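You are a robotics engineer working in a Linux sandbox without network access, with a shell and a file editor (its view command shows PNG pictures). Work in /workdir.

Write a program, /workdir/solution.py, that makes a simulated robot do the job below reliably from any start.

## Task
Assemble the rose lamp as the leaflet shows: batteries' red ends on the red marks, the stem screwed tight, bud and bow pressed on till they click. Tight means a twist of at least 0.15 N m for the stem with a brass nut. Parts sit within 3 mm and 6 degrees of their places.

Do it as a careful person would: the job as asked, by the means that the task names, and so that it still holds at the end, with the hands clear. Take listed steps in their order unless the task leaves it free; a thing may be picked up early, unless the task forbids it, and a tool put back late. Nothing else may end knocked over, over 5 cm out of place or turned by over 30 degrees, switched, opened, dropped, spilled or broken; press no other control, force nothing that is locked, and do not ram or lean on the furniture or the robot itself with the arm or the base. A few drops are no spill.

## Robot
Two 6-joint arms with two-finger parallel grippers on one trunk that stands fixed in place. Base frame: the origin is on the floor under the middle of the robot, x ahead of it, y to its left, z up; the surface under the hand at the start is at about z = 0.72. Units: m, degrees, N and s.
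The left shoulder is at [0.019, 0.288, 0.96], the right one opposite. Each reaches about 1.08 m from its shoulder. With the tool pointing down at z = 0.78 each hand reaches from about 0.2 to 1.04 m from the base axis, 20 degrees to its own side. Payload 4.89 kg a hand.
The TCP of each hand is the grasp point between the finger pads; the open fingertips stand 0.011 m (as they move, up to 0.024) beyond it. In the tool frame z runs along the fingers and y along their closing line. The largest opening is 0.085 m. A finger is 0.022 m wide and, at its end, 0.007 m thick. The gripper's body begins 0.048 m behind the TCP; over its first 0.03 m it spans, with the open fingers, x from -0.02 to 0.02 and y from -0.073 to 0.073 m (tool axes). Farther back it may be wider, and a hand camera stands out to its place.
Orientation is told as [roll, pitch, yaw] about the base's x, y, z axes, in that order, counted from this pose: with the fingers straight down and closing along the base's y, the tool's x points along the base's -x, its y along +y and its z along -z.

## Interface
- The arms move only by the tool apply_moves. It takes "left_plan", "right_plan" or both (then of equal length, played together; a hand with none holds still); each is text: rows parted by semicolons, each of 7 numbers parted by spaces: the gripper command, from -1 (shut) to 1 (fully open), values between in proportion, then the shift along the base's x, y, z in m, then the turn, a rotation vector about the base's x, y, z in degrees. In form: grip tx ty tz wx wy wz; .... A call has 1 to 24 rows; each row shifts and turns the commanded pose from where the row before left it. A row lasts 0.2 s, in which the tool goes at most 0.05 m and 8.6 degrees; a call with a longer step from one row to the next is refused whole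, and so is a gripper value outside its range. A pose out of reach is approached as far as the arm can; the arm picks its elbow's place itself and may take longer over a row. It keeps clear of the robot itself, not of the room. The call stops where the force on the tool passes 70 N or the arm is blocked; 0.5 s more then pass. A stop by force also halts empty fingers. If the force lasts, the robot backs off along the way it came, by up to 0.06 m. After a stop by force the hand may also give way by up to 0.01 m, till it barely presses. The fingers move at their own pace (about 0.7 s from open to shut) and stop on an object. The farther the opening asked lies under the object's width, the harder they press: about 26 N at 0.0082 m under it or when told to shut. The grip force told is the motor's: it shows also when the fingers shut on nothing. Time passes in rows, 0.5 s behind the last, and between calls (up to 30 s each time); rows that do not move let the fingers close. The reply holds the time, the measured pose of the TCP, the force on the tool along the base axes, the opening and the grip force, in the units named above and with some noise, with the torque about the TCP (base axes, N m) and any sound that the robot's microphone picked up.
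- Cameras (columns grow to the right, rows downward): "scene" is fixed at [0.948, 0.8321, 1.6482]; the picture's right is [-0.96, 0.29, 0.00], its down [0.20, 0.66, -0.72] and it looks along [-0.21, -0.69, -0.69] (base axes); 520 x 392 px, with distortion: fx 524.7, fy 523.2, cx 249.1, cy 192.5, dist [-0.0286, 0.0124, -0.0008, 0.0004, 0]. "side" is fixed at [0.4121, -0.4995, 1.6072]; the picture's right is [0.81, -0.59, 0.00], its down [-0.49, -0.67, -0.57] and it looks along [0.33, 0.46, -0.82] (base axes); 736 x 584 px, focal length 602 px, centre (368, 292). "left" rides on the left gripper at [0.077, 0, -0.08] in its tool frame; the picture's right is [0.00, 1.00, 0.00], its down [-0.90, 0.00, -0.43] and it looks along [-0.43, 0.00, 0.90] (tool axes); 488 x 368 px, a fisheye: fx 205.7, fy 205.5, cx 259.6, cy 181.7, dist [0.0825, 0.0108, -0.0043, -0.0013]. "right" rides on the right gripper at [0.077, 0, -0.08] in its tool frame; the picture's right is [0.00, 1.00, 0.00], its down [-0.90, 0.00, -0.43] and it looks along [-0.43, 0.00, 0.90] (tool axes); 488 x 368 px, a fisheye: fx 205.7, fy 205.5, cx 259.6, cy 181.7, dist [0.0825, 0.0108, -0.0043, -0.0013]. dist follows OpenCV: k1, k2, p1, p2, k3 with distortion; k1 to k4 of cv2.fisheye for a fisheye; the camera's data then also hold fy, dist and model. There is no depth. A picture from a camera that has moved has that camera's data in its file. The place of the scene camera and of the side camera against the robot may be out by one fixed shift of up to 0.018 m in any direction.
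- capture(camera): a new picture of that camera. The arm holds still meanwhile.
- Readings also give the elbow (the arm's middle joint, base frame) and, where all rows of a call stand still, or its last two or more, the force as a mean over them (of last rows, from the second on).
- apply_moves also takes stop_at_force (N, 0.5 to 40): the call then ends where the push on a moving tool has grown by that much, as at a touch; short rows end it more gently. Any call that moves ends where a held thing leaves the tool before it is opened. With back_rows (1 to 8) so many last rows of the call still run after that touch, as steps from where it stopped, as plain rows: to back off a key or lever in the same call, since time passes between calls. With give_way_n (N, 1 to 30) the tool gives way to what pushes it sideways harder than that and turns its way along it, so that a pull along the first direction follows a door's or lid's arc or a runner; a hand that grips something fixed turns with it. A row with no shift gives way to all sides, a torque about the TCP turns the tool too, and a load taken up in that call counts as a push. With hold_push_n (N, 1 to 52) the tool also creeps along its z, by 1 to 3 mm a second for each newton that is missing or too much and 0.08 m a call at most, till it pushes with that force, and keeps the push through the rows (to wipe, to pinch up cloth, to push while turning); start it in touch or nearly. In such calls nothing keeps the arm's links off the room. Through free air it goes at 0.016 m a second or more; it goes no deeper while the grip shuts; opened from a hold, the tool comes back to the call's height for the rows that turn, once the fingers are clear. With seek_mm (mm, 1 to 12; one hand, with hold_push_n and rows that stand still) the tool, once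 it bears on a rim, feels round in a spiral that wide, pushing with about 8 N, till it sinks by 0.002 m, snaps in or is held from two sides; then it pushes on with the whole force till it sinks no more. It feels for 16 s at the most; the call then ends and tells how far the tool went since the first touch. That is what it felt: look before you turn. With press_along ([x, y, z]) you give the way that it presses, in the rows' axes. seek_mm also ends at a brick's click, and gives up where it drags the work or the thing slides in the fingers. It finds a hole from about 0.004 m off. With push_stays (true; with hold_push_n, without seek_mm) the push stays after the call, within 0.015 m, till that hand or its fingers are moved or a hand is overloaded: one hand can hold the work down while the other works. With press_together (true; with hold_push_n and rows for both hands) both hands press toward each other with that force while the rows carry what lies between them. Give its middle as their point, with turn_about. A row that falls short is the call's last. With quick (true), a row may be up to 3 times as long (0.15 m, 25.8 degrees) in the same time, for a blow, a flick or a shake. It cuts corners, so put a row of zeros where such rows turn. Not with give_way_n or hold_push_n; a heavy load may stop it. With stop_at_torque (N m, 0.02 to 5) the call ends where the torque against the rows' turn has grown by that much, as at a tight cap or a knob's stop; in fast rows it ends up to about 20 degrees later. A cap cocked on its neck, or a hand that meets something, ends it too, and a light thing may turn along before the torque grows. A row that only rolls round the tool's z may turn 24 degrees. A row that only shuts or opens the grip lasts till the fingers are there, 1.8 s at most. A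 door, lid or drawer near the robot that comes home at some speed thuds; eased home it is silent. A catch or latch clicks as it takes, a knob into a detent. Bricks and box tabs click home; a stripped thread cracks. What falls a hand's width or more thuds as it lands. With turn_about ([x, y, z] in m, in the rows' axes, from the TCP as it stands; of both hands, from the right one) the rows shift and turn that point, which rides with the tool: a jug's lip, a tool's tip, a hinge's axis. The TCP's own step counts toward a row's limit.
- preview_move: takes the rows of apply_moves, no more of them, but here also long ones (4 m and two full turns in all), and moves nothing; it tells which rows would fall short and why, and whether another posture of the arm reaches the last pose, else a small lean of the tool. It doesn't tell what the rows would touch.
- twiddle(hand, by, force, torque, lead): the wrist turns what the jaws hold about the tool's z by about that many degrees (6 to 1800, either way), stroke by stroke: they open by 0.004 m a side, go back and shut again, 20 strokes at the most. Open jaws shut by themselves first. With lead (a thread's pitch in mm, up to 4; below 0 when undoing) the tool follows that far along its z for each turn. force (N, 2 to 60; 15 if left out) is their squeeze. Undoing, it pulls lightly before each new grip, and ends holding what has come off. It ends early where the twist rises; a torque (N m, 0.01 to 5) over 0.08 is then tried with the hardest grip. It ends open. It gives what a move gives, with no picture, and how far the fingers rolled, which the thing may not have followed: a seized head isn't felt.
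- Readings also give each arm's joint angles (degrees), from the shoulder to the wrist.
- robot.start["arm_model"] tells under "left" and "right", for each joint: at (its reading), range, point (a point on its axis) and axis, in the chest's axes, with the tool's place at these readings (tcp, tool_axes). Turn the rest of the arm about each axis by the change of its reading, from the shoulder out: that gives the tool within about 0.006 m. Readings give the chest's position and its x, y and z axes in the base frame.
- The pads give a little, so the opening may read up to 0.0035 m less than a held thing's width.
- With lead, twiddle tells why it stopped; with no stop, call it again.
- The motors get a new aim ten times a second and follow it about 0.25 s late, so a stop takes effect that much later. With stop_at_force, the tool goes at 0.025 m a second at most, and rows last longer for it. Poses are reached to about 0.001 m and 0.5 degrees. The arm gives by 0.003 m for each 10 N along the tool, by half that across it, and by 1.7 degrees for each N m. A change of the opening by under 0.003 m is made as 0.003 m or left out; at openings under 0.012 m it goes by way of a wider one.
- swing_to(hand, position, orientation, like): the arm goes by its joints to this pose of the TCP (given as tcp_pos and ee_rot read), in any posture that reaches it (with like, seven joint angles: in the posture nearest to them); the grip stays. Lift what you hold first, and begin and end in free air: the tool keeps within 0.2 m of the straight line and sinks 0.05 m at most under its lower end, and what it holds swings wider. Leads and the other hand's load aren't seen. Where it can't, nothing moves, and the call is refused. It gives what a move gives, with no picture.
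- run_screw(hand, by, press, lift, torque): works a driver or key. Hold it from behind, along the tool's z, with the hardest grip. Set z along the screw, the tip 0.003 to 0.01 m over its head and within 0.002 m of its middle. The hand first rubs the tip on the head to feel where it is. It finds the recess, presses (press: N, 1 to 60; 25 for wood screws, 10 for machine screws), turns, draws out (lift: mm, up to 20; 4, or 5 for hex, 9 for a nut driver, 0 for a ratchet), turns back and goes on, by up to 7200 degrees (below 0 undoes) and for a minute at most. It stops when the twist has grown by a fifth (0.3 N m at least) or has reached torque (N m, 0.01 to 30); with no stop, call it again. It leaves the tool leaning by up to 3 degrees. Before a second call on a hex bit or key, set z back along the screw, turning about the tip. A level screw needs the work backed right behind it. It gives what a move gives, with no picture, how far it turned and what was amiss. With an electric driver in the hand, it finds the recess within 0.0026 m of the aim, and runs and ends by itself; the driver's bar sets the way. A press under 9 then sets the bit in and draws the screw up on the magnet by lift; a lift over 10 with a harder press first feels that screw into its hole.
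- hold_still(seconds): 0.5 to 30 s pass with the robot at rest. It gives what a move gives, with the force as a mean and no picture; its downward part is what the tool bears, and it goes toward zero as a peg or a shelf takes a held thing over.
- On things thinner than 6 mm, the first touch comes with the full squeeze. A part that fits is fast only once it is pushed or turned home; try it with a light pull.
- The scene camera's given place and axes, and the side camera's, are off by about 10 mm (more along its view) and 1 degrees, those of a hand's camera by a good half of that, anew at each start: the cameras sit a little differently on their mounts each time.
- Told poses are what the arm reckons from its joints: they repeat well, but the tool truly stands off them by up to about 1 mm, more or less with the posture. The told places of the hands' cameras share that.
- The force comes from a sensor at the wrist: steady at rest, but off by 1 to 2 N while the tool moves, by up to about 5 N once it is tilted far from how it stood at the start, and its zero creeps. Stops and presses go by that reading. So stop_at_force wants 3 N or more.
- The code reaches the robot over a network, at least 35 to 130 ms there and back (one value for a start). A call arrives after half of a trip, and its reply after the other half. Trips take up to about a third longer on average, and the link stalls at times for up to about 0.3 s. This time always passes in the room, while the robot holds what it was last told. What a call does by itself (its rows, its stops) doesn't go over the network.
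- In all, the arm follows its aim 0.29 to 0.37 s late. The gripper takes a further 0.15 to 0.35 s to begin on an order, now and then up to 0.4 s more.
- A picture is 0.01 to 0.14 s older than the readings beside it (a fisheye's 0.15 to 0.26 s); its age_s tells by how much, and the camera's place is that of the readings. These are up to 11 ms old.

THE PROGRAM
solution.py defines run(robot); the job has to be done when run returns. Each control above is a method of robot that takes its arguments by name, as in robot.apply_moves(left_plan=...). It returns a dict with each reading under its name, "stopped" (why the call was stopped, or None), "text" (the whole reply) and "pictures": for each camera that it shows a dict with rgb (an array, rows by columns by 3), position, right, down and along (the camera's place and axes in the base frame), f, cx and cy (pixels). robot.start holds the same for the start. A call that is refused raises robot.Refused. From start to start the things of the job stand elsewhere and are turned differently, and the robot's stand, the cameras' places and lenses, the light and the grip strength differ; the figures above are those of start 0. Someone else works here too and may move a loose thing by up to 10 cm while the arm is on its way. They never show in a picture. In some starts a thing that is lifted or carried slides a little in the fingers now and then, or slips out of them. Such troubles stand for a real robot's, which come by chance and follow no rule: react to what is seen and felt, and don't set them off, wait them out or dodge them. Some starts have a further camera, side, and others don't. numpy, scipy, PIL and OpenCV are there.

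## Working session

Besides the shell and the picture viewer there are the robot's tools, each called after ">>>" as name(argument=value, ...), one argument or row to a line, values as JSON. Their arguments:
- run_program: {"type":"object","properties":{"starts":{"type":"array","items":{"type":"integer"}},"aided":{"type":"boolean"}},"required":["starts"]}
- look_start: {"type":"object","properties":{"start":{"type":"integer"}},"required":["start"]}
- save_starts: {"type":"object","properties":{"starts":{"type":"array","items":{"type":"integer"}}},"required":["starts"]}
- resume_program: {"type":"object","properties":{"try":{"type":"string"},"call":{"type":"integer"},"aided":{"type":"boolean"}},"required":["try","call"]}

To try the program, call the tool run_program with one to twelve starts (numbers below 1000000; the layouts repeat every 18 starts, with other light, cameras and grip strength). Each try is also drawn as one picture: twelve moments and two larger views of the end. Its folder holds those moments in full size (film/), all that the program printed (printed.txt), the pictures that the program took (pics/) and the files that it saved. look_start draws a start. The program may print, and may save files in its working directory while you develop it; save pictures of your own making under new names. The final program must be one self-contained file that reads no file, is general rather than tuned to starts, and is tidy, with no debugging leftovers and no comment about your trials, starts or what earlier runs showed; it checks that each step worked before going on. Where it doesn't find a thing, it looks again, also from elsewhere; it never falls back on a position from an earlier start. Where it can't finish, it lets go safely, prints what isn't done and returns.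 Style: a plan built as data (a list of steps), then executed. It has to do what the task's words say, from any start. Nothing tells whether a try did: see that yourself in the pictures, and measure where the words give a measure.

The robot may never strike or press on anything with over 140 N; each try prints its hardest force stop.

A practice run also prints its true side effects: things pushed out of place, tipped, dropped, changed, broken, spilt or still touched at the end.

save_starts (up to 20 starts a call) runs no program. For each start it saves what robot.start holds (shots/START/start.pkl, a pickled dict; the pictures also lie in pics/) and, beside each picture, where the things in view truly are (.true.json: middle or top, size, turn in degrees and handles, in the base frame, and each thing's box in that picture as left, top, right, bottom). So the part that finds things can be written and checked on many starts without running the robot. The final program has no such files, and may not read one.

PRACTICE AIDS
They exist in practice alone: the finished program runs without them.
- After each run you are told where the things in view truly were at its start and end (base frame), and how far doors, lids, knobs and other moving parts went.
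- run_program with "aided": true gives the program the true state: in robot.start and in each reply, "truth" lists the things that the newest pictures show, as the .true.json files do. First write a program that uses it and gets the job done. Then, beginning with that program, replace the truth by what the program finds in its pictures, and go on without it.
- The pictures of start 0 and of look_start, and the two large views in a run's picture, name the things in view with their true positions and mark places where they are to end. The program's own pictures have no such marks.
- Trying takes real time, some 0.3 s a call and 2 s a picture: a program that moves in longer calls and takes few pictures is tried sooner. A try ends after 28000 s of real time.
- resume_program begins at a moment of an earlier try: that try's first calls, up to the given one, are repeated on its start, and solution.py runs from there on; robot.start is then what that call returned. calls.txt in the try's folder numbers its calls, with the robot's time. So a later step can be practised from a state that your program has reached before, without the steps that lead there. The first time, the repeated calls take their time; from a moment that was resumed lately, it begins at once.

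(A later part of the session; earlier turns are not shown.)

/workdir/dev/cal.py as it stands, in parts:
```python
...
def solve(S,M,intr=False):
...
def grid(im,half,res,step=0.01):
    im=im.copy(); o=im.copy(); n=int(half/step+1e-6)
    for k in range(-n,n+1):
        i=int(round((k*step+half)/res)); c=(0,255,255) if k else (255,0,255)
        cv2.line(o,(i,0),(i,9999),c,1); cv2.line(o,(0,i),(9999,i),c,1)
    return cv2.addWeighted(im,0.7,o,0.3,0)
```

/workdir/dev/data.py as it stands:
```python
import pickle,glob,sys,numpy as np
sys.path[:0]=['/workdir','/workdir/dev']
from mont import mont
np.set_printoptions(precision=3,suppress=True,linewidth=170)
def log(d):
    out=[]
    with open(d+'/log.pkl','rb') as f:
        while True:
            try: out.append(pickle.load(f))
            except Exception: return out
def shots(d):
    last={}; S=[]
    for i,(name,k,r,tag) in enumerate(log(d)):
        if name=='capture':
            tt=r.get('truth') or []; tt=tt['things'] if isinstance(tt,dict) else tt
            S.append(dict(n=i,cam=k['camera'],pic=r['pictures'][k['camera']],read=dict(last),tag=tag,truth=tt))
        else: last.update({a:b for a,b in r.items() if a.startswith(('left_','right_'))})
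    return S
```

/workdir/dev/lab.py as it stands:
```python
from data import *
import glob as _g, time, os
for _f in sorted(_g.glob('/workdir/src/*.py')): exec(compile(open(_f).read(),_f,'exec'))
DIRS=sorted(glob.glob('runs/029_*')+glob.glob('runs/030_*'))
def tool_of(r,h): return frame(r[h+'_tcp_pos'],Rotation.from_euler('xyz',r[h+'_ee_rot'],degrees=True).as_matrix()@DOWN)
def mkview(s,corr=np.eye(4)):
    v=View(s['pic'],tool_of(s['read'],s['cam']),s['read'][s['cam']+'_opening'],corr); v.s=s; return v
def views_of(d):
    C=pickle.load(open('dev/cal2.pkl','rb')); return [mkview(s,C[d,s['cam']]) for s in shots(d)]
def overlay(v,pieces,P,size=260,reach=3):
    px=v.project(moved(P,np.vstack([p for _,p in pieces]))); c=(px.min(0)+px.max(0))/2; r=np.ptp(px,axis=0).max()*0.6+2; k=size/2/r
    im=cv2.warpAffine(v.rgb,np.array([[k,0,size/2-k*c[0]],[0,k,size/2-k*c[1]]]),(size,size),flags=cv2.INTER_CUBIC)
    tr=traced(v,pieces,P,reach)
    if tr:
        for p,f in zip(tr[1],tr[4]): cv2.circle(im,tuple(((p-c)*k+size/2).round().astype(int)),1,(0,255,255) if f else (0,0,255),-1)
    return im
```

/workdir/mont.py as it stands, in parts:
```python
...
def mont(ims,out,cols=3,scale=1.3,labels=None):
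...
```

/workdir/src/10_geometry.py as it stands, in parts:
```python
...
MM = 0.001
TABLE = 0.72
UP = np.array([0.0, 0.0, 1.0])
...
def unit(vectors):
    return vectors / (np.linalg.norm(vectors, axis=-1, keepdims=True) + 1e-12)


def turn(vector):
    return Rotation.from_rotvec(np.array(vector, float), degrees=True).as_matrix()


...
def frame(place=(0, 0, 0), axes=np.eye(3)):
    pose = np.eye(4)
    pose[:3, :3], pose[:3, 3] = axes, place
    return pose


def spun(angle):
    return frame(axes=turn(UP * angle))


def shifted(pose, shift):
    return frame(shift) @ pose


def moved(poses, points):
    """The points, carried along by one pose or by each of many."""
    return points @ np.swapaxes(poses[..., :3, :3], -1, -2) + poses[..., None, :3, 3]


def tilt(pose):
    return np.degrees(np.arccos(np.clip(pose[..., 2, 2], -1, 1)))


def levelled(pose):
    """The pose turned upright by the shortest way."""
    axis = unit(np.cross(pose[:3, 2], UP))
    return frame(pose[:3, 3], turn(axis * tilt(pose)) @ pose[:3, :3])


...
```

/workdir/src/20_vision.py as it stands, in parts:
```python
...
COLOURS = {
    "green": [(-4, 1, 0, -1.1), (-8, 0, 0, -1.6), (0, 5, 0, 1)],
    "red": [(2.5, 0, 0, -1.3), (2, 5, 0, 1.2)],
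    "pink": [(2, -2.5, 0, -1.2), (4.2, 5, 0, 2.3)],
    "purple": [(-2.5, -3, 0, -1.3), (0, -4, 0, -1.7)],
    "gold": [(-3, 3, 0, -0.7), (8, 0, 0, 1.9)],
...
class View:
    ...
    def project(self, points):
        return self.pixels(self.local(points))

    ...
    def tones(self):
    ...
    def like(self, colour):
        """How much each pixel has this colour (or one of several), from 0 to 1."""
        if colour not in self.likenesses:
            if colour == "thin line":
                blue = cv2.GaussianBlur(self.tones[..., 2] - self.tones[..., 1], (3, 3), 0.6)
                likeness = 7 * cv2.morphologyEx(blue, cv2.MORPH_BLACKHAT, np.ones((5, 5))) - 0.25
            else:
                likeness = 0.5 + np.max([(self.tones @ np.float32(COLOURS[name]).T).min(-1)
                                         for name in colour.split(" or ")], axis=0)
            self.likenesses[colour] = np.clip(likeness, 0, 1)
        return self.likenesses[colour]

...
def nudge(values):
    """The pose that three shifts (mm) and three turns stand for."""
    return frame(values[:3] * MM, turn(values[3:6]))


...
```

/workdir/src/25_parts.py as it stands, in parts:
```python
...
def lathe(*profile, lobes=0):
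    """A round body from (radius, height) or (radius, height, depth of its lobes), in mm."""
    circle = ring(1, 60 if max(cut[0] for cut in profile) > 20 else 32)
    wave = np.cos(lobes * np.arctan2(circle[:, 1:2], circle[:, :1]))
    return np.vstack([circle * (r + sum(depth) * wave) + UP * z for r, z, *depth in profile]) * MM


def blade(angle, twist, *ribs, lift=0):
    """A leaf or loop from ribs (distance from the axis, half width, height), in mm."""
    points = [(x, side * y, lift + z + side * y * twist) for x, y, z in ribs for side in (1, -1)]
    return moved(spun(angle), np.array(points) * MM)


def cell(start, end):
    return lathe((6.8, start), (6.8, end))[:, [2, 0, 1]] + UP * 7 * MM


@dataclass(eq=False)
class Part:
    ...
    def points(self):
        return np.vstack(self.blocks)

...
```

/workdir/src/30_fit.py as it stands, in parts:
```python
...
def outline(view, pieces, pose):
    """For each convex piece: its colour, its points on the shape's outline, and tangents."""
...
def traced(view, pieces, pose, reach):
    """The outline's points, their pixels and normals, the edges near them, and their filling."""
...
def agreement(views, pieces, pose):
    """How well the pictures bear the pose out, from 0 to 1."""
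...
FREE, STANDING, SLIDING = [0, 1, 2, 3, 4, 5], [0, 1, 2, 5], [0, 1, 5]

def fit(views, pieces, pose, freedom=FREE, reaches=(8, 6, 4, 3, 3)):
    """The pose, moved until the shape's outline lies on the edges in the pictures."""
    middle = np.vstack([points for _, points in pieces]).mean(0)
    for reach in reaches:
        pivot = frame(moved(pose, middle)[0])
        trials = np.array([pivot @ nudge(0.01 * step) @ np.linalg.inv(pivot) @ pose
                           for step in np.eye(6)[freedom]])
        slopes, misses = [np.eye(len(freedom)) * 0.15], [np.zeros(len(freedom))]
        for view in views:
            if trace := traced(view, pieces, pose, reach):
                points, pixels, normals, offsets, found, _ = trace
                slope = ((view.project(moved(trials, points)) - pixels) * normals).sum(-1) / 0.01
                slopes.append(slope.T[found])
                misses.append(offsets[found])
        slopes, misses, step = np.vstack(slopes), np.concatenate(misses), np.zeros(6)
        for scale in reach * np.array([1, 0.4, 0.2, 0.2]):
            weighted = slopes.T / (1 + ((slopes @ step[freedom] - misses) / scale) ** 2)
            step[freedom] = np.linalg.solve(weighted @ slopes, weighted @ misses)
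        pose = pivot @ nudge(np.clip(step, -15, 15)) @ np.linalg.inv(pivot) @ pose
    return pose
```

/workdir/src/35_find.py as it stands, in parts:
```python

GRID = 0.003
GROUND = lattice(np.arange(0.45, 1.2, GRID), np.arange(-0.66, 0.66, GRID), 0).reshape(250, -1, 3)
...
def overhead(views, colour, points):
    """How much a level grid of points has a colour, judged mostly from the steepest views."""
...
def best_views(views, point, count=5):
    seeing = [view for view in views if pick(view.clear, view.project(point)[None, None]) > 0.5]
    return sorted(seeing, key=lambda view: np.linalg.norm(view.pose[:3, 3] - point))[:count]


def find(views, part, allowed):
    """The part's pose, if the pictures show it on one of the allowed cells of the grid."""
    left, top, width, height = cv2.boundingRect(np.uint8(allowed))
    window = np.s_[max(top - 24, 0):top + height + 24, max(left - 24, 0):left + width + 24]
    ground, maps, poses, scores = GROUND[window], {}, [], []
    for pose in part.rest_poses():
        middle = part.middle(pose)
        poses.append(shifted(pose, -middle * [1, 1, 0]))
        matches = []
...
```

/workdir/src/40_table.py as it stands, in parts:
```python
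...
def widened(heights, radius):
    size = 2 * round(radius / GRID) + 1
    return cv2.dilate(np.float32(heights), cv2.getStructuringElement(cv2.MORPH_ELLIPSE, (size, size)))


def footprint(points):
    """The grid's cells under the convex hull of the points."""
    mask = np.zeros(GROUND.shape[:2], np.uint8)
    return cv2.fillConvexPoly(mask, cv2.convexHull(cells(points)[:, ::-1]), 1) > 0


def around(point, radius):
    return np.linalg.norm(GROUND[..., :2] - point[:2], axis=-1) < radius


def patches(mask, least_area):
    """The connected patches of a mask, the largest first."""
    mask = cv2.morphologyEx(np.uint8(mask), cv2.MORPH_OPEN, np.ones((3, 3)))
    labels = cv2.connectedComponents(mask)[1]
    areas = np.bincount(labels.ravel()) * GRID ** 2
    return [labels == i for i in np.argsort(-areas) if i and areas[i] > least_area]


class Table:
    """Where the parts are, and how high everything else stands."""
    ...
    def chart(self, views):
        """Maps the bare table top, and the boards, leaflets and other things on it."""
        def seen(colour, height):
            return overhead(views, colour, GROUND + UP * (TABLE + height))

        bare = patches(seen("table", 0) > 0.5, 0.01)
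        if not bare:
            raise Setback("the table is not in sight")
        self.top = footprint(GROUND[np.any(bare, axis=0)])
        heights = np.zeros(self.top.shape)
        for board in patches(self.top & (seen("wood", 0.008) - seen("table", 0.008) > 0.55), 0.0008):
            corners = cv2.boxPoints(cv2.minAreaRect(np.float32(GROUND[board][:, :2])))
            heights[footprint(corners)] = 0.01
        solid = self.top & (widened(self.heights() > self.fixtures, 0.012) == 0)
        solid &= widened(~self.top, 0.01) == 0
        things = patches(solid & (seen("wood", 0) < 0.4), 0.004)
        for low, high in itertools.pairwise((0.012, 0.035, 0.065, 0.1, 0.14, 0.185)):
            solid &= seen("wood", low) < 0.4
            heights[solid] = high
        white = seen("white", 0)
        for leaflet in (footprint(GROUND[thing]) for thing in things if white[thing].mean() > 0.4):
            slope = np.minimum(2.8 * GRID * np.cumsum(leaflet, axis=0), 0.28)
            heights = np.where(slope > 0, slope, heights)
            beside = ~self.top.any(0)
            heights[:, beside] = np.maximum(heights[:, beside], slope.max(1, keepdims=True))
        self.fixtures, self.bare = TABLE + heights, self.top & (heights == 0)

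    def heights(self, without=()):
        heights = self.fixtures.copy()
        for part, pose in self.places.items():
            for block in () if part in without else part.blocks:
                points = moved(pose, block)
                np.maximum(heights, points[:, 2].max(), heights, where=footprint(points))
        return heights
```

```bash
cd /workdir && export OMP_NUM_THREADS=1 && python - <<'E'
import re
s=open('src/25_parts.py').read()
i=s.index('@dataclass(eq=False)')
s=s[:i]+'''def wall(inner, outer, height):
    """A ring-shaped wall as convex blocks, in mm."""
    arc = lathe((inner, 0), (outer, height)).reshape(2, 60, 3)[:, :6].reshape(-1, 3)
    return [moved(spun(angle), arc) for angle in range(0, 360, 30)]


@dataclass
class Grip:
    width: float            # mm between the fingers
    tips: tuple             # mm from the part's foot up to the fingertips, the best first
    step: float = 15        # turn between the directions in which the fingers may close


@dataclass(eq=False)
class Part:
    name: str
    pieces: list            # the convex pieces that show in pictures: (colour, points)
    grip: Grip = None
    period: float = 0       # its shape repeats after this turn; 0 for a round part
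    rests: tuple = (0,)     # tilts at which it can lie on a table
    blocks: list = None     # the convex pieces that are in a hand's way, if they are others

    def __post_init__(self):
        self.blocks = self.blocks or [points for _, points in self.pieces]
        self.points = np.vstack(self.blocks)
        self.height = self.points[:, 2].max()

    def middle(self, pose):
        return moved(pose, UP * self.height / 2)[0]

    def levels(self, pose):
        return moved(pose, self.points)[:, 2]

    def turned(self, pose, axes):
        """The pose with other axes and the same middle."""
        return frame(self.middle(pose) - axes[:, 2] * self.height / 2, axes)

    def grounded(self, pose):
        return shifted(pose, UP * (TABLE - self.levels(pose).min()))

    def rest_poses(self):
        for lean in self.rests:
            for heading in np.arange(0, 360 if lean % 180 else self.period or 1, 15):
                for spin in (90, 270) if lean % 180 and self.period == 360 else (0,):
                    pose = spun(heading) @ pitched(lean) @ spun(spin)
                    yield shifted(self.grounded(pose), UP * 3 * MM)


LEAF = (7, 5.7, 13.8), (14, 11.3, 18.3), (22, 10.4, 22.5), (32, 8.3, 23.6), (40.7, 0.5, 25.6)
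SEPAL = (10, 4.2, 13.4), (15, 4.9, 13.6), (20, 4.9, 11.3), (23.9, 0.5, 7.8)
LOOP = (8, 5.1, 2), (24.1, 5.1, 13.8), (21.2, 5.1, 17.9)
CELL = [("white", cell(-24.4, 10.5)), ("red", cell(10.5, 23.6))]
NUT, ROD = lathe((12.7, 0), (12.7, 13)), lathe((3.5, 13), (3.5, 77.6))
KNOB, PEG = lathe((10.7, 160.5), (10.7, 179)), lathe((6, 179), (6, 186))
RED_PETALS = lathe((8, 0), (20.8, 10), (25.8, 20, 0.6), (27.8, 34.6, -1), lobes=5)
PINK_PETALS = lathe((7, 0), (13.4, 10), (16.5, 22, -0.5), (17.5, 38.3, 0.9), lobes=4)
BULB = lathe((5.3, 0), (8.1, 9), (8.6, 18), (8.7, 34), (7.6, 40), (3.7, 43.6))

BASE = Part("base", [("brown", lathe((62.4, 0), (62, 27), (61.6, 33)))],
            blocks=[lathe((50, 0), (50, 7)), lathe((5, 0), (3, 50)),
                    *wall(50, 60, 23), *wall(56, 62, 33)])
BATTERIES = [Part(name, CELL, Grip(14.1, (3.5,), 180), 360)
             for name in ("first battery", "second battery")]
COVER = Part("cover", [("green", lathe((53.5, 0), (53.5, 4))), ("green", lathe((14, 4), (14, 18)))],
             Grip(28, (6, 9)))
STEM = Part("stem", [("gold", NUT), ("green", ROD)], Grip(6.7, (22, 32, 42)), 0, (98, 0),
            [NUT, ROD, lathe((1.7, 78), (1.7, 85))])
SLEEVE = Part("leaf sleeve", [("green", lathe((7.1, 0), (7.1, 34))),
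                              ("green", blade(0, -0.32, *LEAF)),
                              ("green", blade(180, -0.32, *LEAF, lift=5.8))],
              Grip(14.1, (10, 18), 180), 360, (0, 90, 180))
CALYX = Part("calyx", [("green", lathe((7, 0), (12.4, 14)))]
             + [("green", blade(72 * i, -0.29, *SEPAL)) for i in range(5)],
             Grip(45.6, (2.5, 4.5), 36), 72, (0, 180))
RED_CUP = Part("red cup", [("red", RED_PETALS)], Grip(54.4, (12, 20)), 72, (0, 45, 180))
PINK_CUP = Part("pink cup", [("pink", PINK_PETALS)], Grip(35, (27,)), 90, (0, 80, 180))
BUD = Part("bud", [("cream or glare", BULB)], Grip(17.9, (29, 20)), 0, (90, 0))
DOME = Part("dome", [("gold or glare", KNOB), ("gold or glare", PEG)], Grip(21.6, (164,)),
            blocks=[lathe((53.5, 0), (53.5, 159)), KNOB, PEG])
BOW = Part("bow", [("purple", lathe((12, 0), (18, 19), (8, 25)))]
           + [("purple", blade(45 * i, 0, *LOOP)) for i in range(8)],
           Grip(46.5, (3, 7)), 45, (0, 40, 150, 180))
KIT = [BASE, COVER, *BATTERIES, STEM, SLEEVE, CALYX, RED_CUP, PINK_CUP, BUD, BOW, DOME]
'''
open('src/25_parts.py','w').write(s)

s=open('src/10_geometry.py').read()
s=s.replace('''def shifted(pose''','''def pitched(angle):
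    return frame(axes=turn([0, angle, 0]))


def shifted(pose''')
open('src/10_geometry.py','w').write(s)

s=open('src/20_vision.py').read()
s=re.sub(r'    global DBG;.*\n','',s)
s=s.replace('''            if colour == "thin line":
                blue = cv2.GaussianBlur(self.tones[..., 2] - self.tones[..., 1], (3, 3), 0.6)
                likeness = 7 * cv2.morphologyEx(blue, cv2.MORPH_BLACKHAT, np.ones((5, 5))) - 0.25
            else:
                likeness = 0.5 + np.max([(self.tones @ np.float32(COLOURS[name]).T).min(-1)
                                         for name in colour.split(" or ")], axis=0)
            self.likenesses[colour] = np.clip(likeness, 0, 1)
''','''            margins = [(self.tones @ np.float32(COLOURS[name]).T).min(-1)
                       for name in colour.split(" or ")]
            self.likenesses[colour] = np.clip(0.5 + np.max(margins, axis=0), 0, 1)
''')
open('src/20_vision.py','w').write(s)

s=open('src/30_fit.py').read()
s+='''

def refine(views, part, pose):
    """Agreement and fitted pose; level and on the table unless the pictures say otherwise."""
    free = fit(views, part.pieces, pose, FREE, (5, 4, 3, 3))
    if part in BATTERIES:
        across = unit(np.cross(UP, free[:3, 0]))
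        free = part.turned(free, np.c_[free[:3, 0], across, np.cross(free[:3, 0], across)])
    level = part.turned(free, levelled(free)[:3, :3]) if tilt(free) < 15 or part is DOME else free
    options = [(0, fit(views, part.pieces, part.grounded(level), SLIDING, (3, 3)))]
    if part is not BASE:
        options.append((0.06, fit(views, part.pieces, level, STANDING, (3, 3))))
    if part not in (BASE, DOME):
        options.append((0.11, free))
    scores = [agreement(views, part.pieces, option) for _, option in options]
    best = np.argmax([score - doubt for score, (doubt, _) in zip(scores, options)])
    return scores[best], options[best][1]
'''
open('src/30_fit.py','w').write(s)

s=open('src/35_find.py').read()
i=s.index('def find(')
s=s[:i]+'''def likely_places(views, part, ground):
    """The ways in which the part can lie, and for each a map of where its colours match."""
    maps, poses, scores = {}, [], []
    for pose in part.rest_poses():
        poses.append(shifted(pose, -part.middle(pose) * [1, 1, 0]))
        matches = []
        for colour in dict(part.pieces):
            stamp = np.zeros((49, 49), np.float32)
            blocks = [moved(poses[-1], points) for other, points in part.pieces if other == colour]
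            for block in blocks:
                corners = np.rint(block[:, 1::-1] / GRID + 24).astype(np.int32)
                cv2.fillConvexPoly(stamp, cv2.convexHull(corners), 1)
            rim = cv2.dilate(stamp, np.ones((5, 5))) - stamp
            key = colour, round(np.vstack(blocks)[:, 2].mean(), 2)
            if key not in maps:
                maps[key] = overhead(views, colour, ground + UP * key[1])
            matches.append(cv2.filter2D(maps[key], -1, stamp / stamp.sum() - rim / rim.sum()))
        scores.append((np.min(matches, axis=0) + np.mean(matches, axis=0)) / 2)
    return poses, np.array(scores)


def find(views, part, allowed):
    """The part's pose, if the pictures show it on one of the allowed cells of the grid."""
    left, top, width, height = cv2.boundingRect(np.uint8(allowed))
    window = np.s_[max(top - 24, 0):top + height + 24, max(left - 24, 0):left + width + 24]
    ground, best, found = GROUND[window], CONVINCING, None
    poses, scores = likely_places(views, part, ground)
    scores *= allowed[window]
    for _ in range(5):
        if scores.max() < 0.08 or best > 0.6:
            break
        spot = ground[np.unravel_index(scores.argmax(), scores.shape)[1:]]
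        near = np.linalg.norm(ground - spot, axis=-1) < 0.02
        chosen, local = best_views(views, spot + part.middle(poses[0])), scores[:, near]
        ranked = np.argsort(-local.max(1))
        for lean in part.rests if len(chosen) > 1 else ():
            guesses = [shifted(poses[i], ground[near][local[i].argmax()])
                       for i in ranked if abs(tilt(poses[i]) - lean) < 1]
            for guess in guesses[:4]:
                guess = fit(chosen, part.pieces, guess, STANDING, (9, 6, 4))
                score, pose = refine(chosen, part, guess)
                if score > best:
                    best, found = score, pose
        scores[:, near] = 0
    return found
'''
s=s.replace('GRID = 0.003','CONVINCING = 0.45\nGRID = 0.003')
open('src/35_find.py','w').write(s)
E
cat > dev/t_find.py <<'E'
from lab import *
TN={'base':'lamp base','first battery':'battery','second battery':'battery','stem':'brass','red cup':'red petal','pink cup':'pink petal','leaf sleeve':'sleeve'}
for d in DIRS[int(sys.argv[1])::2]:
    A=views_of(d); V=[v for v in A if v.s['tag']=='survey']; allowed=np.ones(GROUND.shape[:2],bool); t0=time.time(); out=[]; places={}
    for part in KIT:
        P=find(V,part,allowed); key=TN.get(part.name,part.name); T=[t for v in V for t in v.s['truth'] if key in t['name']]
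        if P is None: out.append(f'\n   !!{part.name} none'); continue
        places[part.name]=P; c=part.middle(P); allowed&=~around(c,0.06 if part is BASE else 0.012)
        C=[v for v in A if key in v.s['tag'] and np.linalg.norm(v.pose[:2,3]-c[:2])<0.1][:3]
        if len(C)==3: a,P=refine(C,part,P); T=[t for v in C for t in v.s['truth'] if key in t['name']] or T
        else: a=-agreement(best_views(V,c),part.pieces,P)
        c=part.middle(P); t=min(T,key=lambda t:np.linalg.norm(t['centre'][:2]-c[:2])); e=np.linalg.norm(t['centre'][:2]-c[:2])/MM
        dz=(part.levels(P).min()-t['foot_top_z'][0])/MM
        bad=e>1.6 or abs(dz)>1.5 or abs(tilt(P)-t['tilt'])>2 and 'batt' not in part.name
        out.append(f'{part.name[:4]} {a:.2f}' if not bad else f'\n   !!{part.name} a={a:.2f} e={e:.1f} z {part.levels(P).min():.4f}/{t["foot_top_z"][0]} cz {c[2]:.4f}/{t["centre"][2]} tilt {tilt(P):.0f}/{t["tilt"]}\n     ')
    print(d[-2:],round(time.time()-t0),*out,flush=True); pickle.dump(places,open('/tmp/P'+d[-2:],'wb'))
E
./py dev/t_find.py 0 > /tmp/o0 2>&1 & ./py dev/t_find.py 1 > /tmp/o1 2>&1; wait; cat /tmp/o0 /tmp/o1 | grep -v '^ *$'
```

```text
18 20 base 0.75 cove 0.93 
   !!first battery a=0.83 e=1.2 z 0.7210/0.719 cz 0.7322/0.731 tilt 11/10
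   !!second battery a=0.81 e=1.7 z 0.7200/0.72 cz 0.7267/0.727 tilt 0/0
   !!stem a=0.82 e=0.8 z 0.7200/0.707 cz 0.7286/0.728 tilt 98/98
   !!leaf sleeve none 
   !!calyx a=-0.80 e=2.2 z 0.7200/0.72 cz 0.7275/0.728 tilt 0/0
   !!red cup a=-0.88 e=0.9 z 0.7182/0.72 cz 0.7355/0.737 tilt 0/0
      pink 0.81 
   !!bud a=-0.77 e=0.2 z 0.7226/0.716 cz 0.7316/0.729 tilt 91/90
      bow -0.63 
   !!dome a=0.72 e=0.9 z 0.7220/0.72 cz 0.8150/0.813 tilt 0/0
21 14 base 0.80 cove -0.93 firs -0.78 seco -0.78 
   !!stem a=-0.84 e=0.3 z 0.7200/0.707 cz 0.7284/0.728 tilt 98/98
      leaf 0.72 
   !!calyx a=0.88 e=2.1 z 0.7200/0.72 cz 0.7275/0.728 tilt 0/0
      red  0.83 pink 0.84 
   !!bud a=-0.82 e=0.6 z 0.7230/0.719 cz 0.7325/0.729 tilt 83/90
      bow 0.79 dome 0.78
20 15 base 0.72 cove 0.95 firs 0.85 seco -0.73 
   !!stem a=-0.82 e=0.1 z 0.7200/0.706 cz 0.7284/0.729 tilt 98/98
      leaf 0.73 
   !!calyx a=0.84 e=2.2 z 0.7200/0.72 cz 0.7275/0.728 tilt 0/0
      red  0.84 pink 0.83 
   !!bud a=0.86 e=0.8 z 0.7231/0.719 cz 0.7318/0.729 tilt 89/90
      bow 0.75 
   !!dome a=0.82 e=1.2 z 0.7219/0.72 cz 0.8149/0.813 tilt 0/0
23 14 base 0.77 cove 0.94 firs 0.88 
   !!second battery a=0.80 e=0.4 z 0.7200/0.718 cz 0.7267/0.727 tilt 0/63
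   !!stem a=0.85 e=0.4 z 0.7297/0.714 cz 0.7382/0.738 tilt 98/98
      leaf 0.72 
   !!calyx a=0.78 e=3.0 z 0.7200/0.718 cz 0.7275/0.729 tilt 0/6
      red  -0.86 pink 0.81 
   !!bud a=0.77 e=0.5 z 0.7221/0.719 cz 0.7307/0.729 tilt 89/90
      bow -0.70 dome 0.81
25 15 base 0.80 cove 0.95 firs 0.85 seco 0.83 
   !!stem a=0.90 e=1.1 z 0.7311/0.72 cz 0.7396/0.739 tilt 98/98
      leaf 0.75 
   !!calyx a=0.84 e=2.2 z 0.7199/0.717 cz 0.7283/0.729 tilt 8/7
      red  -0.85 pink 0.84 
   !!bud a=0.79 e=0.2 z 0.7220/0.719 cz 0.7308/0.729 tilt 91/90
   !!bow a=0.74 e=0.1 z 0.7225/0.72 cz 0.7351/0.732 tilt 180/0
      dome 0.84
30 14 base 0.73 cove 0.95 
   !!first battery a=0.82 e=1.4 z 0.7218/0.72 cz 0.7285/0.727 tilt 0/0
   !!second battery a=-0.77 e=1.7 z 0.7200/0.72 cz 0.7267/0.727 tilt 0/0
   !!stem a=0.87 e=1.4 z 0.7318/0.727 cz 0.7433/0.742 tilt 92/92
      leaf 0.75 caly 0.87 red  0.83 pink 0.78 
   !!bud a=0.80 e=0.9 z 0.7233/0.717 cz 0.7321/0.729 tilt 90/90
   !!bow a=0.71 e=0.8 z 0.7236/0.72 cz 0.7364/0.732 tilt 178/0
   !!dome a=0.77 e=0.8 z 0.7222/0.72 cz 0.8152/0.813 tilt 0/0
19 15 base 0.72 cove 0.96 
   !!first battery a=-0.76 e=0.6 z 0.7230/0.72 cz 0.7297/0.727 tilt 0/0
      seco -0.64 
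   !!stem a=0.88 e=0.6 z 0.7200/0.705 cz 0.7284/0.729 tilt 98/98
      leaf 0.68 caly 0.87 red  -0.84 pink -0.84 
   !!bud a=0.89 e=0.2 z 0.7328/0.73 cz 0.7415/0.739 tilt 88/90
      bow 0.80 dome 0.82
27 14 base 0.81 cove 0.94 firs 0.77 seco 0.78 
   !!stem a=0.84 e=0.5 z 0.7300/0.72 cz 0.7385/0.739 tilt 98/98
      leaf 0.73 caly -0.86 
   !!red cup a=0.78 e=0.2 z 0.7200/0.703 cz 0.7389/0.739 tilt 40/40
   !!pink cup a=-0.83 e=0.7 z 0.7178/0.72 cz 0.7369/0.739 tilt 0/0
   !!bud a=0.66 e=0.3 z 0.7200/0.717 cz 0.7292/0.729 tilt 92/90
   !!bow a=-0.73 e=0.9 z 0.7200/0.72 cz 0.7330/0.732 tilt 176/0
      dome 0.76
22 14 base 0.74 cove 0.91 
   !!first battery a=0.87 e=0.2 z 0.7218/0.72 cz 0.7285/0.727 tilt 0/0
   !!second battery a=-0.61 e=0.6 z 0.7219/0.72 cz 0.7286/0.727 tilt 0/0
      stem 0.88 leaf 0.73 
   !!calyx a=0.85 e=2.0 z 0.7200/0.72 cz 0.7275/0.728 tilt 0/0
      red  -0.77 pink 0.84 
   !!bud a=0.89 e=1.0 z 0.7231/0.719 cz 0.7319/0.729 tilt 88/90
      bow 0.71 
   !!dome a=0.82 e=0.2 z 0.7218/0.72 cz 0.8148/0.813 tilt 0/0
24 15 base 0.60 cove 0.92 
   !!first battery a=0.75 e=1.6 z 0.7200/0.717 cz 0.7267/0.727 tilt 0/35
      seco 0.79 
   !!stem a=0.83 e=0.4 z 0.7200/0.707 cz 0.7284/0.728 tilt 98/98
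      leaf 0.73 
   !!calyx a=0.83 e=2.4 z 0.7310/0.73 cz 0.7385/0.738 tilt 0/0
      red  -0.89 pink -0.74 
   !!bud a=0.78 e=1.0 z 0.7230/0.719 cz 0.7317/0.729 tilt 89/90
      bow -0.72 
   !!dome a=0.00 e=56.5 z 0.7200/0.72 cz 0.8130/0.813 tilt 0/0
26 14 base 0.85 cove 0.95 firs 0.80 seco 0.86 
   !!stem a=-0.77 e=0.9 z 0.7200/0.704 cz 0.7285/0.728 tilt 98/98
      leaf 0.75 
   !!calyx a=0.87 e=3.2 z 0.7200/0.72 cz 0.7275/0.728 tilt 0/0
      red  0.87 
   !!pink cup a=0.72 e=1.7 z 0.7300/0.719 cz 0.7451/0.745 tilt 77/80
   !!bud a=0.82 e=0.8 z 0.7221/0.719 cz 0.7308/0.729 tilt 90/90
      bow -0.70 dome 0.77
34 15 base 0.79 cove -0.94 firs 0.84 seco 0.81 
   !!stem a=0.90 e=0.5 z 0.7200/0.707 cz 0.7285/0.728 tilt 98/98
      leaf -0.77 
   !!calyx a=-0.85 e=2.4 z 0.7295/0.73 cz 0.7370/0.738 tilt 0/0
   !!red cup a=0.76 e=0.6 z 0.7200/0.702 cz 0.7390/0.74 tilt 40/41
      pink -0.82 
   !!bud a=0.73 e=0.3 z 0.7200/0.718 cz 0.7294/0.729 tilt 93/90
      bow -0.73 dome 0.79
```

```bash
cd /workdir && export OMP_NUM_THREADS=1 && python - <<'E'
s=open('src/30_fit.py').read()
i=s.index('def fit('); j=s.index('def refine(')
s=s[:i]+'''def fit(views, pieces, pose, freedom, reaches):
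    """The pose, moved until the shape's outline lies on the edges in the pictures.

    The last unknown is by how many pixels blur and glare have swollen the outline.
    """
    middle = np.vstack([points for _, points in pieces]).mean(0)
    for reach in reaches:
        pivot, ways = frame(moved(pose, middle)[0]), np.eye(6)[freedom]
        trials = np.array([pivot @ nudge(0.01 * way) @ np.linalg.inv(pivot) @ pose for way in ways])
        slopes, misses = [np.diag([0.15] * len(ways) + [2])], [np.zeros(len(ways) + 1)]
        for view in views:
            if trace := traced(view, pieces, pose, reach):
                points, pixels, normals, offsets, found, _ = trace
                slope = ((view.project(moved(trials, points)) - pixels) * normals).sum(-1) / 0.01
                slopes.append(np.c_[slope.T, np.ones(len(points))][found])
                misses.append(offsets[found])
        slopes, misses, step = np.vstack(slopes), np.concatenate(misses), misses[0]
        for scale in reach * np.array([1, 0.4, 0.2, 0.2]):
            weighted = slopes.T / (1 + ((slopes @ step - misses) / scale) ** 2)
            step = np.linalg.solve(weighted @ slopes, weighted @ misses)
        pose = pivot @ nudge(np.clip(step[:-1], -15, 15) @ ways) @ np.linalg.inv(pivot) @ pose
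    return pose


'''+s[j:]
open('src/30_fit.py','w').write(s)
s=open('src/35_find.py').read()
s=s.replace('''                if score > best:
''','''                score -= 0.1 * (tilt(pose) > 120)
                if score > best:
''')
open('src/35_find.py','w').write(s)
s=open('dev/t_find.py').read()
s=s.replace("dz=(part.levels(P).min()-t['foot_top_z'][0])/MM","dz=(c[2]-t['centre'][2])/MM").replace("bad=e>1.6","bad=e>(3.3 if part is CALYX else 1.8)")
open('dev/t_find.py','w').write(s)
E
./py dev/t_find.py 0 > /tmp/o0 2>&1 & ./py dev/t_find.py 1 > /tmp/o1 2>&1; wait; cat /tmp/o0 /tmp/o1 | grep -v '^ *$'
```

```text
18 19 base 0.74 cove 0.93 firs 0.83 seco 0.81 stem 0.82 
   !!leaf sleeve none caly -0.80 red  -0.88 pink 0.80 
   !!bud a=-0.76 e=0.3 z 0.7235/0.716 cz 0.7322/0.729 tilt 90/90
      bow -0.62 
   !!dome a=0.73 e=0.9 z 0.7221/0.72 cz 0.8151/0.813 tilt 0/0
21 14 base 0.80 cove -0.93 firs -0.78 seco -0.78 stem -0.84 leaf 0.72 caly 0.88 red  0.83 pink 0.84 
   !!bud a=-0.82 e=0.6 z 0.7234/0.719 cz 0.7325/0.729 tilt 85/90
      bow 0.79 dome 0.78
20 16 base 0.72 cove 0.95 firs 0.85 seco -0.73 stem -0.82 leaf 0.73 caly 0.84 red  0.84 pink 0.83 
   !!bud a=0.85 e=0.9 z 0.7237/0.719 cz 0.7323/0.729 tilt 90/90
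      bow 0.75 
   !!dome a=0.82 e=1.2 z 0.7220/0.72 cz 0.8150/0.813 tilt 0/0
23 15 base 0.77 cove 0.94 firs 0.88 seco 0.80 stem 0.85 leaf 0.72 
   !!calyx a=0.78 e=3.0 z 0.7200/0.718 cz 0.7275/0.729 tilt 0/6
      red  -0.86 pink 0.81 
   !!bud a=0.75 e=0.4 z 0.7224/0.719 cz 0.7312/0.729 tilt 90/90
      bow -0.71 dome 0.81
25 15 base 0.80 cove 0.95 firs 0.84 seco 0.83 stem 0.90 leaf 0.75 caly 0.84 red  -0.85 pink 0.83 bud 0.71 bow 0.80 dome 0.85
30 15 base 0.73 cove 0.95 
   !!first battery a=0.82 e=1.4 z 0.7220/0.72 cz 0.7287/0.727 tilt 0/0
      seco -0.77 stem 0.87 leaf 0.75 caly 0.87 red  0.83 pink 0.78 
   !!bud a=0.79 e=1.0 z 0.7240/0.717 cz 0.7327/0.729 tilt 90/90
      bow 0.75 
   !!dome a=0.77 e=0.7 z 0.7221/0.72 cz 0.8151/0.813 tilt 0/0
19 15 base 0.72 cove 0.96 
   !!first battery a=-0.75 e=0.4 z 0.7234/0.72 cz 0.7301/0.727 tilt 0/0
      seco -0.64 stem 0.88 leaf 0.68 caly 0.87 red  -0.84 pink -0.83 
   !!bud a=0.89 e=0.2 z 0.7329/0.73 cz 0.7416/0.739 tilt 88/90
      bow 0.80 dome 0.83
27 15 base 0.81 cove 0.94 firs 0.77 seco 0.78 stem 0.84 leaf 0.72 caly -0.86 red  0.77 
   !!pink cup a=-0.83 e=0.7 z 0.7178/0.72 cz 0.7369/0.739 tilt 0/0
      bud 0.71 bow -0.71 dome 0.76
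22 15 base 0.73 cove 0.91 
   !!first battery a=0.87 e=0.2 z 0.7220/0.72 cz 0.7287/0.727 tilt 0/0
   !!second battery a=-0.61 e=0.9 z 0.7228/0.72 cz 0.7295/0.727 tilt 0/0
      stem 0.88 leaf 0.72 caly 0.85 red  -0.77 pink 0.84 
   !!bud a=0.88 e=1.0 z 0.7234/0.719 cz 0.7320/0.729 tilt 88/90
      bow 0.71 
   !!dome a=0.82 e=0.2 z 0.7218/0.72 cz 0.8148/0.813 tilt 0/0
24 15 base 0.60 cove 0.92 firs 0.75 seco 0.79 stem 0.82 leaf 0.73 caly 0.84 red  -0.89 pink -0.74 
   !!bud a=0.76 e=1.0 z 0.7237/0.719 cz 0.7324/0.729 tilt 90/90
      bow -0.73 
   !!dome a=0.00 e=56.4 z 0.7200/0.72 cz 0.8130/0.813 tilt 0/0
26 15 base 0.85 cove 0.94 firs 0.80 seco 0.86 stem -0.77 leaf 0.75 caly 0.87 red  0.87 
   !!pink cup a=0.73 e=1.8 z 0.7296/0.719 cz 0.7449/0.745 tilt 77/80
   !!bud a=0.82 e=0.8 z 0.7224/0.719 cz 0.7310/0.729 tilt 90/90
      bow -0.71 dome 0.77
34 15 base 0.79 cove -0.94 firs 0.84 seco 0.81 stem 0.90 leaf -0.77 caly -0.85 red  0.76 pink -0.82 
   !!bud a=0.74 e=0.3 z 0.7200/0.718 cz 0.7295/0.729 tilt 94/90
      bow -0.73 dome 0.79
```

```bash
cd /workdir && export OMP_NUM_THREADS=1 && cat > /tmp/b.py <<'E'
from lab import *
ims=[];labs=[]
for n,part,key in (('20',BUD,'bud'),('30',BUD,'bud'),('22',BATTERIES[0],'batt'),('30',BATTERIES[0],'batt'),('20',DOME,'dome'),('22',DOME,'dome')):
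    d=[d for d in DIRS if d.endswith(n)][0]; A=views_of(d); P=pickle.load(open('/tmp/P'+n,'rb'))[part.name]; c=part.middle(P)
    C=[v for v in A if key in v.s['tag'] and np.linalg.norm(v.pose[:2,3]-c[:2])<0.1][:3]
    P=refine(C,part,P)[1]; P=fit(C,part.pieces,part.grounded(P),SLIDING,(3,3))
    for v in C: ims.append(overlay(v,part.pieces,P,290)); labs.append(n)
    print([t['size'] for t in C[0].s['truth'] if key in t['name']])
mont(ims,'v/a.png',6,1,labs)
E
./py /tmp/b.py
```

```text
[[0.018, 0.018, 0.044]]
[[0.018, 0.018, 0.044]]
[[0.05, 0.014, 0.014], [0.05, 0.014, 0.014]]
[[0.05, 0.014, 0.014], [0.05, 0.014, 0.014]]
[[0.107, 0.107, 0.186]]
[[0.107, 0.107, 0.186]]
```

View /workdir/v/a.png

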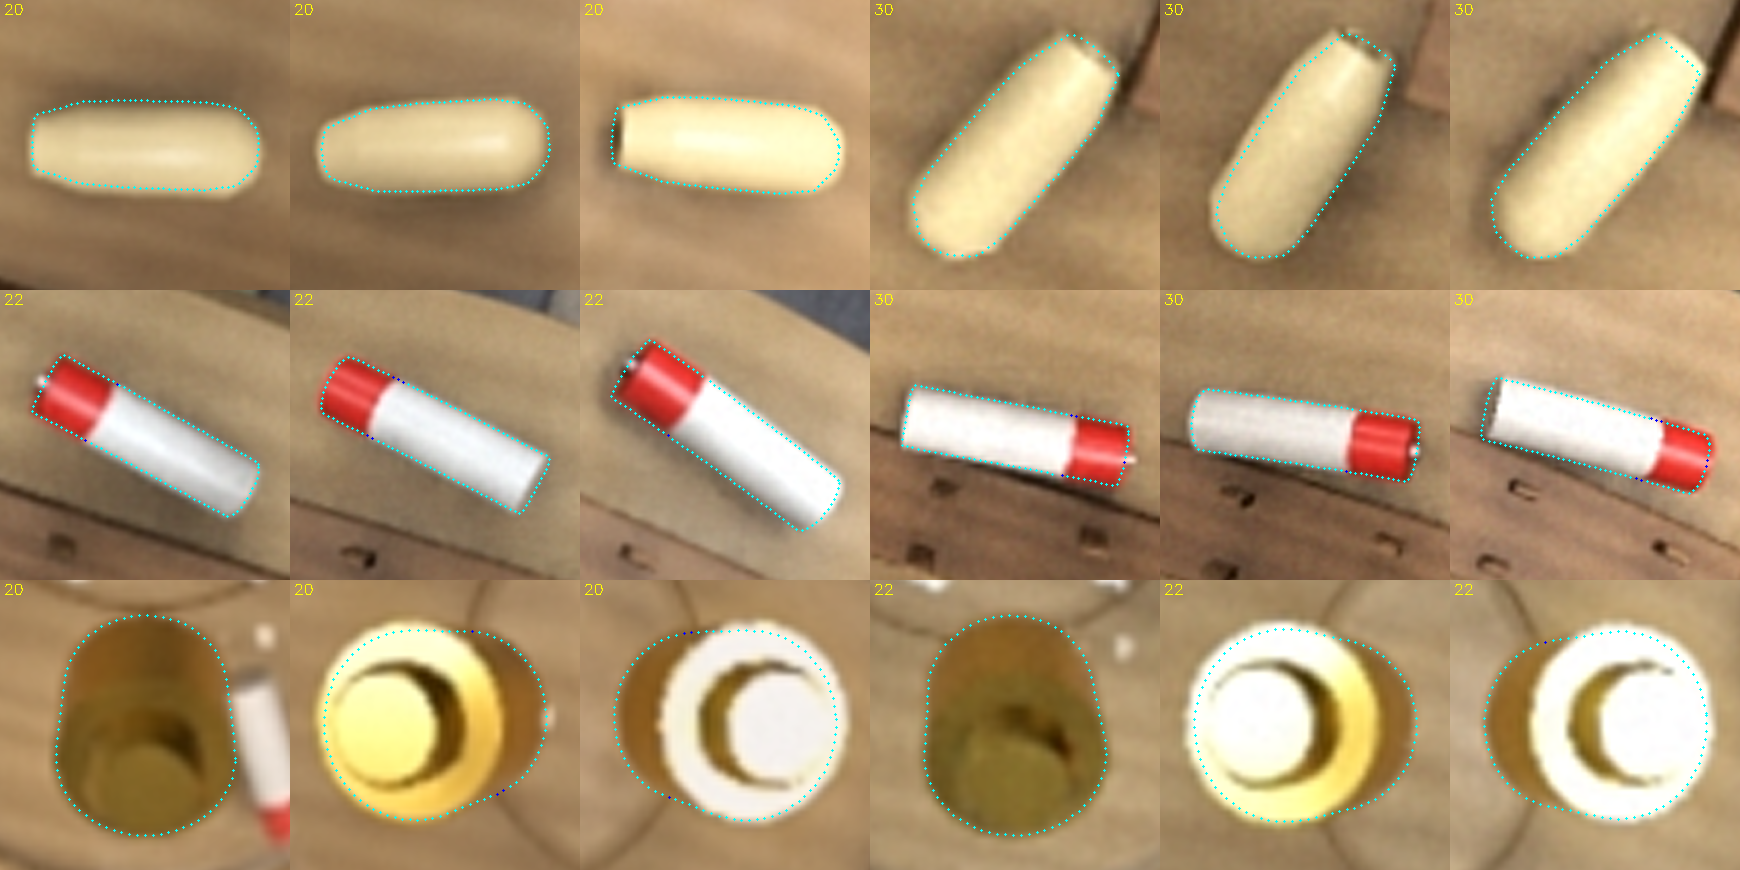

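```bash
cd /workdir && export OMP_NUM_THREADS=1 && python - <<'E'
s=open('src/30_fit.py').read()
j=s.index('def refine(')
s=s[:j]+'''def refine(views, part, pose):
    """The fitted pose; level and on the table unless the pictures clearly say otherwise."""
    pose, upright = fit(views, part.pieces, pose, FREE, (5, 4, 3, 3)), part in (BASE, DOME)
    if part in BATTERIES:
        across = unit(np.cross(UP, pose[:3, 0]))
        pose = part.turned(pose, np.c_[pose[:3, 0], across, np.cross(pose[:3, 0], across)])
    if upright or tilt(pose) < 15:
        level = fit(views, part.pieces, part.turned(pose, levelled(pose)[:3, :3]), STANDING, (3, 3))
        loss = agreement(views, part.pieces, pose) - agreement(views, part.pieces, level)
        pose = level if upright or loss < 0.05 or tilt(pose) < 3.5 else pose
    if part.levels(pose).min() < TABLE + 0.0045 or part is BASE:
        return fit(views, part.pieces, part.grounded(pose), SLIDING, (3, 3))
    # Pale parts seem higher than they lie, because their shaded underside fades into the wood.
    return shifted(pose, -UP * 0.002 * (part in (BUD, *BATTERIES)))
'''
open('src/30_fit.py','w').write(s)
s=open('src/35_find.py').read()
s=s.replace('''                guess = fit(chosen, part.pieces, guess, STANDING, (9, 6, 4))
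                score, pose = refine(chosen, part, guess)
                score -= 0.1 * (tilt(pose) > 120)
''','''                pose = refine(chosen, part, fit(chosen, part.pieces, guess, STANDING, (9, 6, 4)))
                score = agreement(chosen, part.pieces, pose) - 0.1 * (tilt(pose) > 120)
''')
open('src/35_find.py','w').write(s)

s=open('src/40_table.py').read()
i=s.index('        heights = np.zeros(self.top.shape)'); j=s.index('    def heights(')
s=s[:i]+'''        heights = np.zeros(self.top.shape)
        for board in patches(self.top & (seen("wood", 0.008) - seen("table", 0.008) > 0.55), 8e-4):
            corners = cv2.boxPoints(cv2.minAreaRect(np.float32(GROUND[board][:, :2])))
            heights[footprint(corners)] = 0.01
        solid = widened(~self.top, 0.02) + widened(self.heights() > self.fixtures, 0.012) == 0
        for low, high in itertools.pairwise((0.012, 0.035, 0.065, 0.1, 0.14, 0.185)):
            solid &= seen("wood", low) < 0.4
            heights[cv2.morphologyEx(np.uint8(solid), cv2.MORPH_OPEN, np.ones((3, 3))) > 0] = high
        paper = np.uint8(self.top & (seen("white", 0) > 0.5))
        for sheet in patches(cv2.morphologyEx(paper, cv2.MORPH_CLOSE, np.ones((7, 7))), 0.008):
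            leaflet = widened(footprint(GROUND[sheet]), 0.012)
            slope = np.clip(2.8 * (GRID * np.cumsum(leaflet, axis=0) - 0.009), 0, 0.28)
            heights = np.where(np.cumsum(leaflet, axis=0) > 0, slope, heights)
            if np.ptp(GROUND[sheet][:, 1]) > 0.35:
                beside = ~self.top.any(0)
                heights[:, beside] = slope.max(1, keepdims=True)
        self.fixtures, self.bare = TABLE + heights, self.top & (heights == 0)

'''+s[j:]
open('src/40_table.py','w').write(s)
E
./py dev/t_find.py 0 > /tmp/o0 2>&1 & ./py dev/t_find.py 1 > /tmp/o1 2>&1; wait; cat /tmp/o0 /tmp/o1 | grep -v '^ *$'
cat > /tmp/a.py <<'E'
from lab import *
ims=[]
for d in DIRS:
    V=[v for v in views_of(d) if v.s['tag']=='survey']; T=Table(); P=pickle.load(open('/tmp/P'+d[-2:],'rb'))
    T.places={p:P[p.name] for p in KIT if p.name in P}; T.chart(V)
    ims.append((cv2.applyColorMap((np.sqrt((T.heights()-TABLE).clip(0)/0.3)*255).astype(np.uint8),cv2.COLORMAP_TURBO)//np.where(T.top,1,2)[...,None].astype(np.uint8))[::-1,::-1,::-1])
mont(ims,'v/a.png',4,1,[d[-2:] for d in DIRS])
E
./py /tmp/a.py
```

```text
Traceback (most recent call last):
  File "/workdir/dev/t_find.py", line 10, in <module>
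    if len(C)==3: a,P=refine(C,part,P); T=[t for v in C for t in v.s['truth'] if key in t['name']] or T
                  ^^^
ValueError: too many values to unpack (expected 2)
Traceback (most recent call last):
  File "/workdir/dev/t_find.py", line 10, in <module>
    if len(C)==3: a,P=refine(C,part,P); T=[t for v in C for t in v.s['truth'] if key in t['name']] or T
                  ^^^
ValueError: too many values to unpack (expected 2)
```

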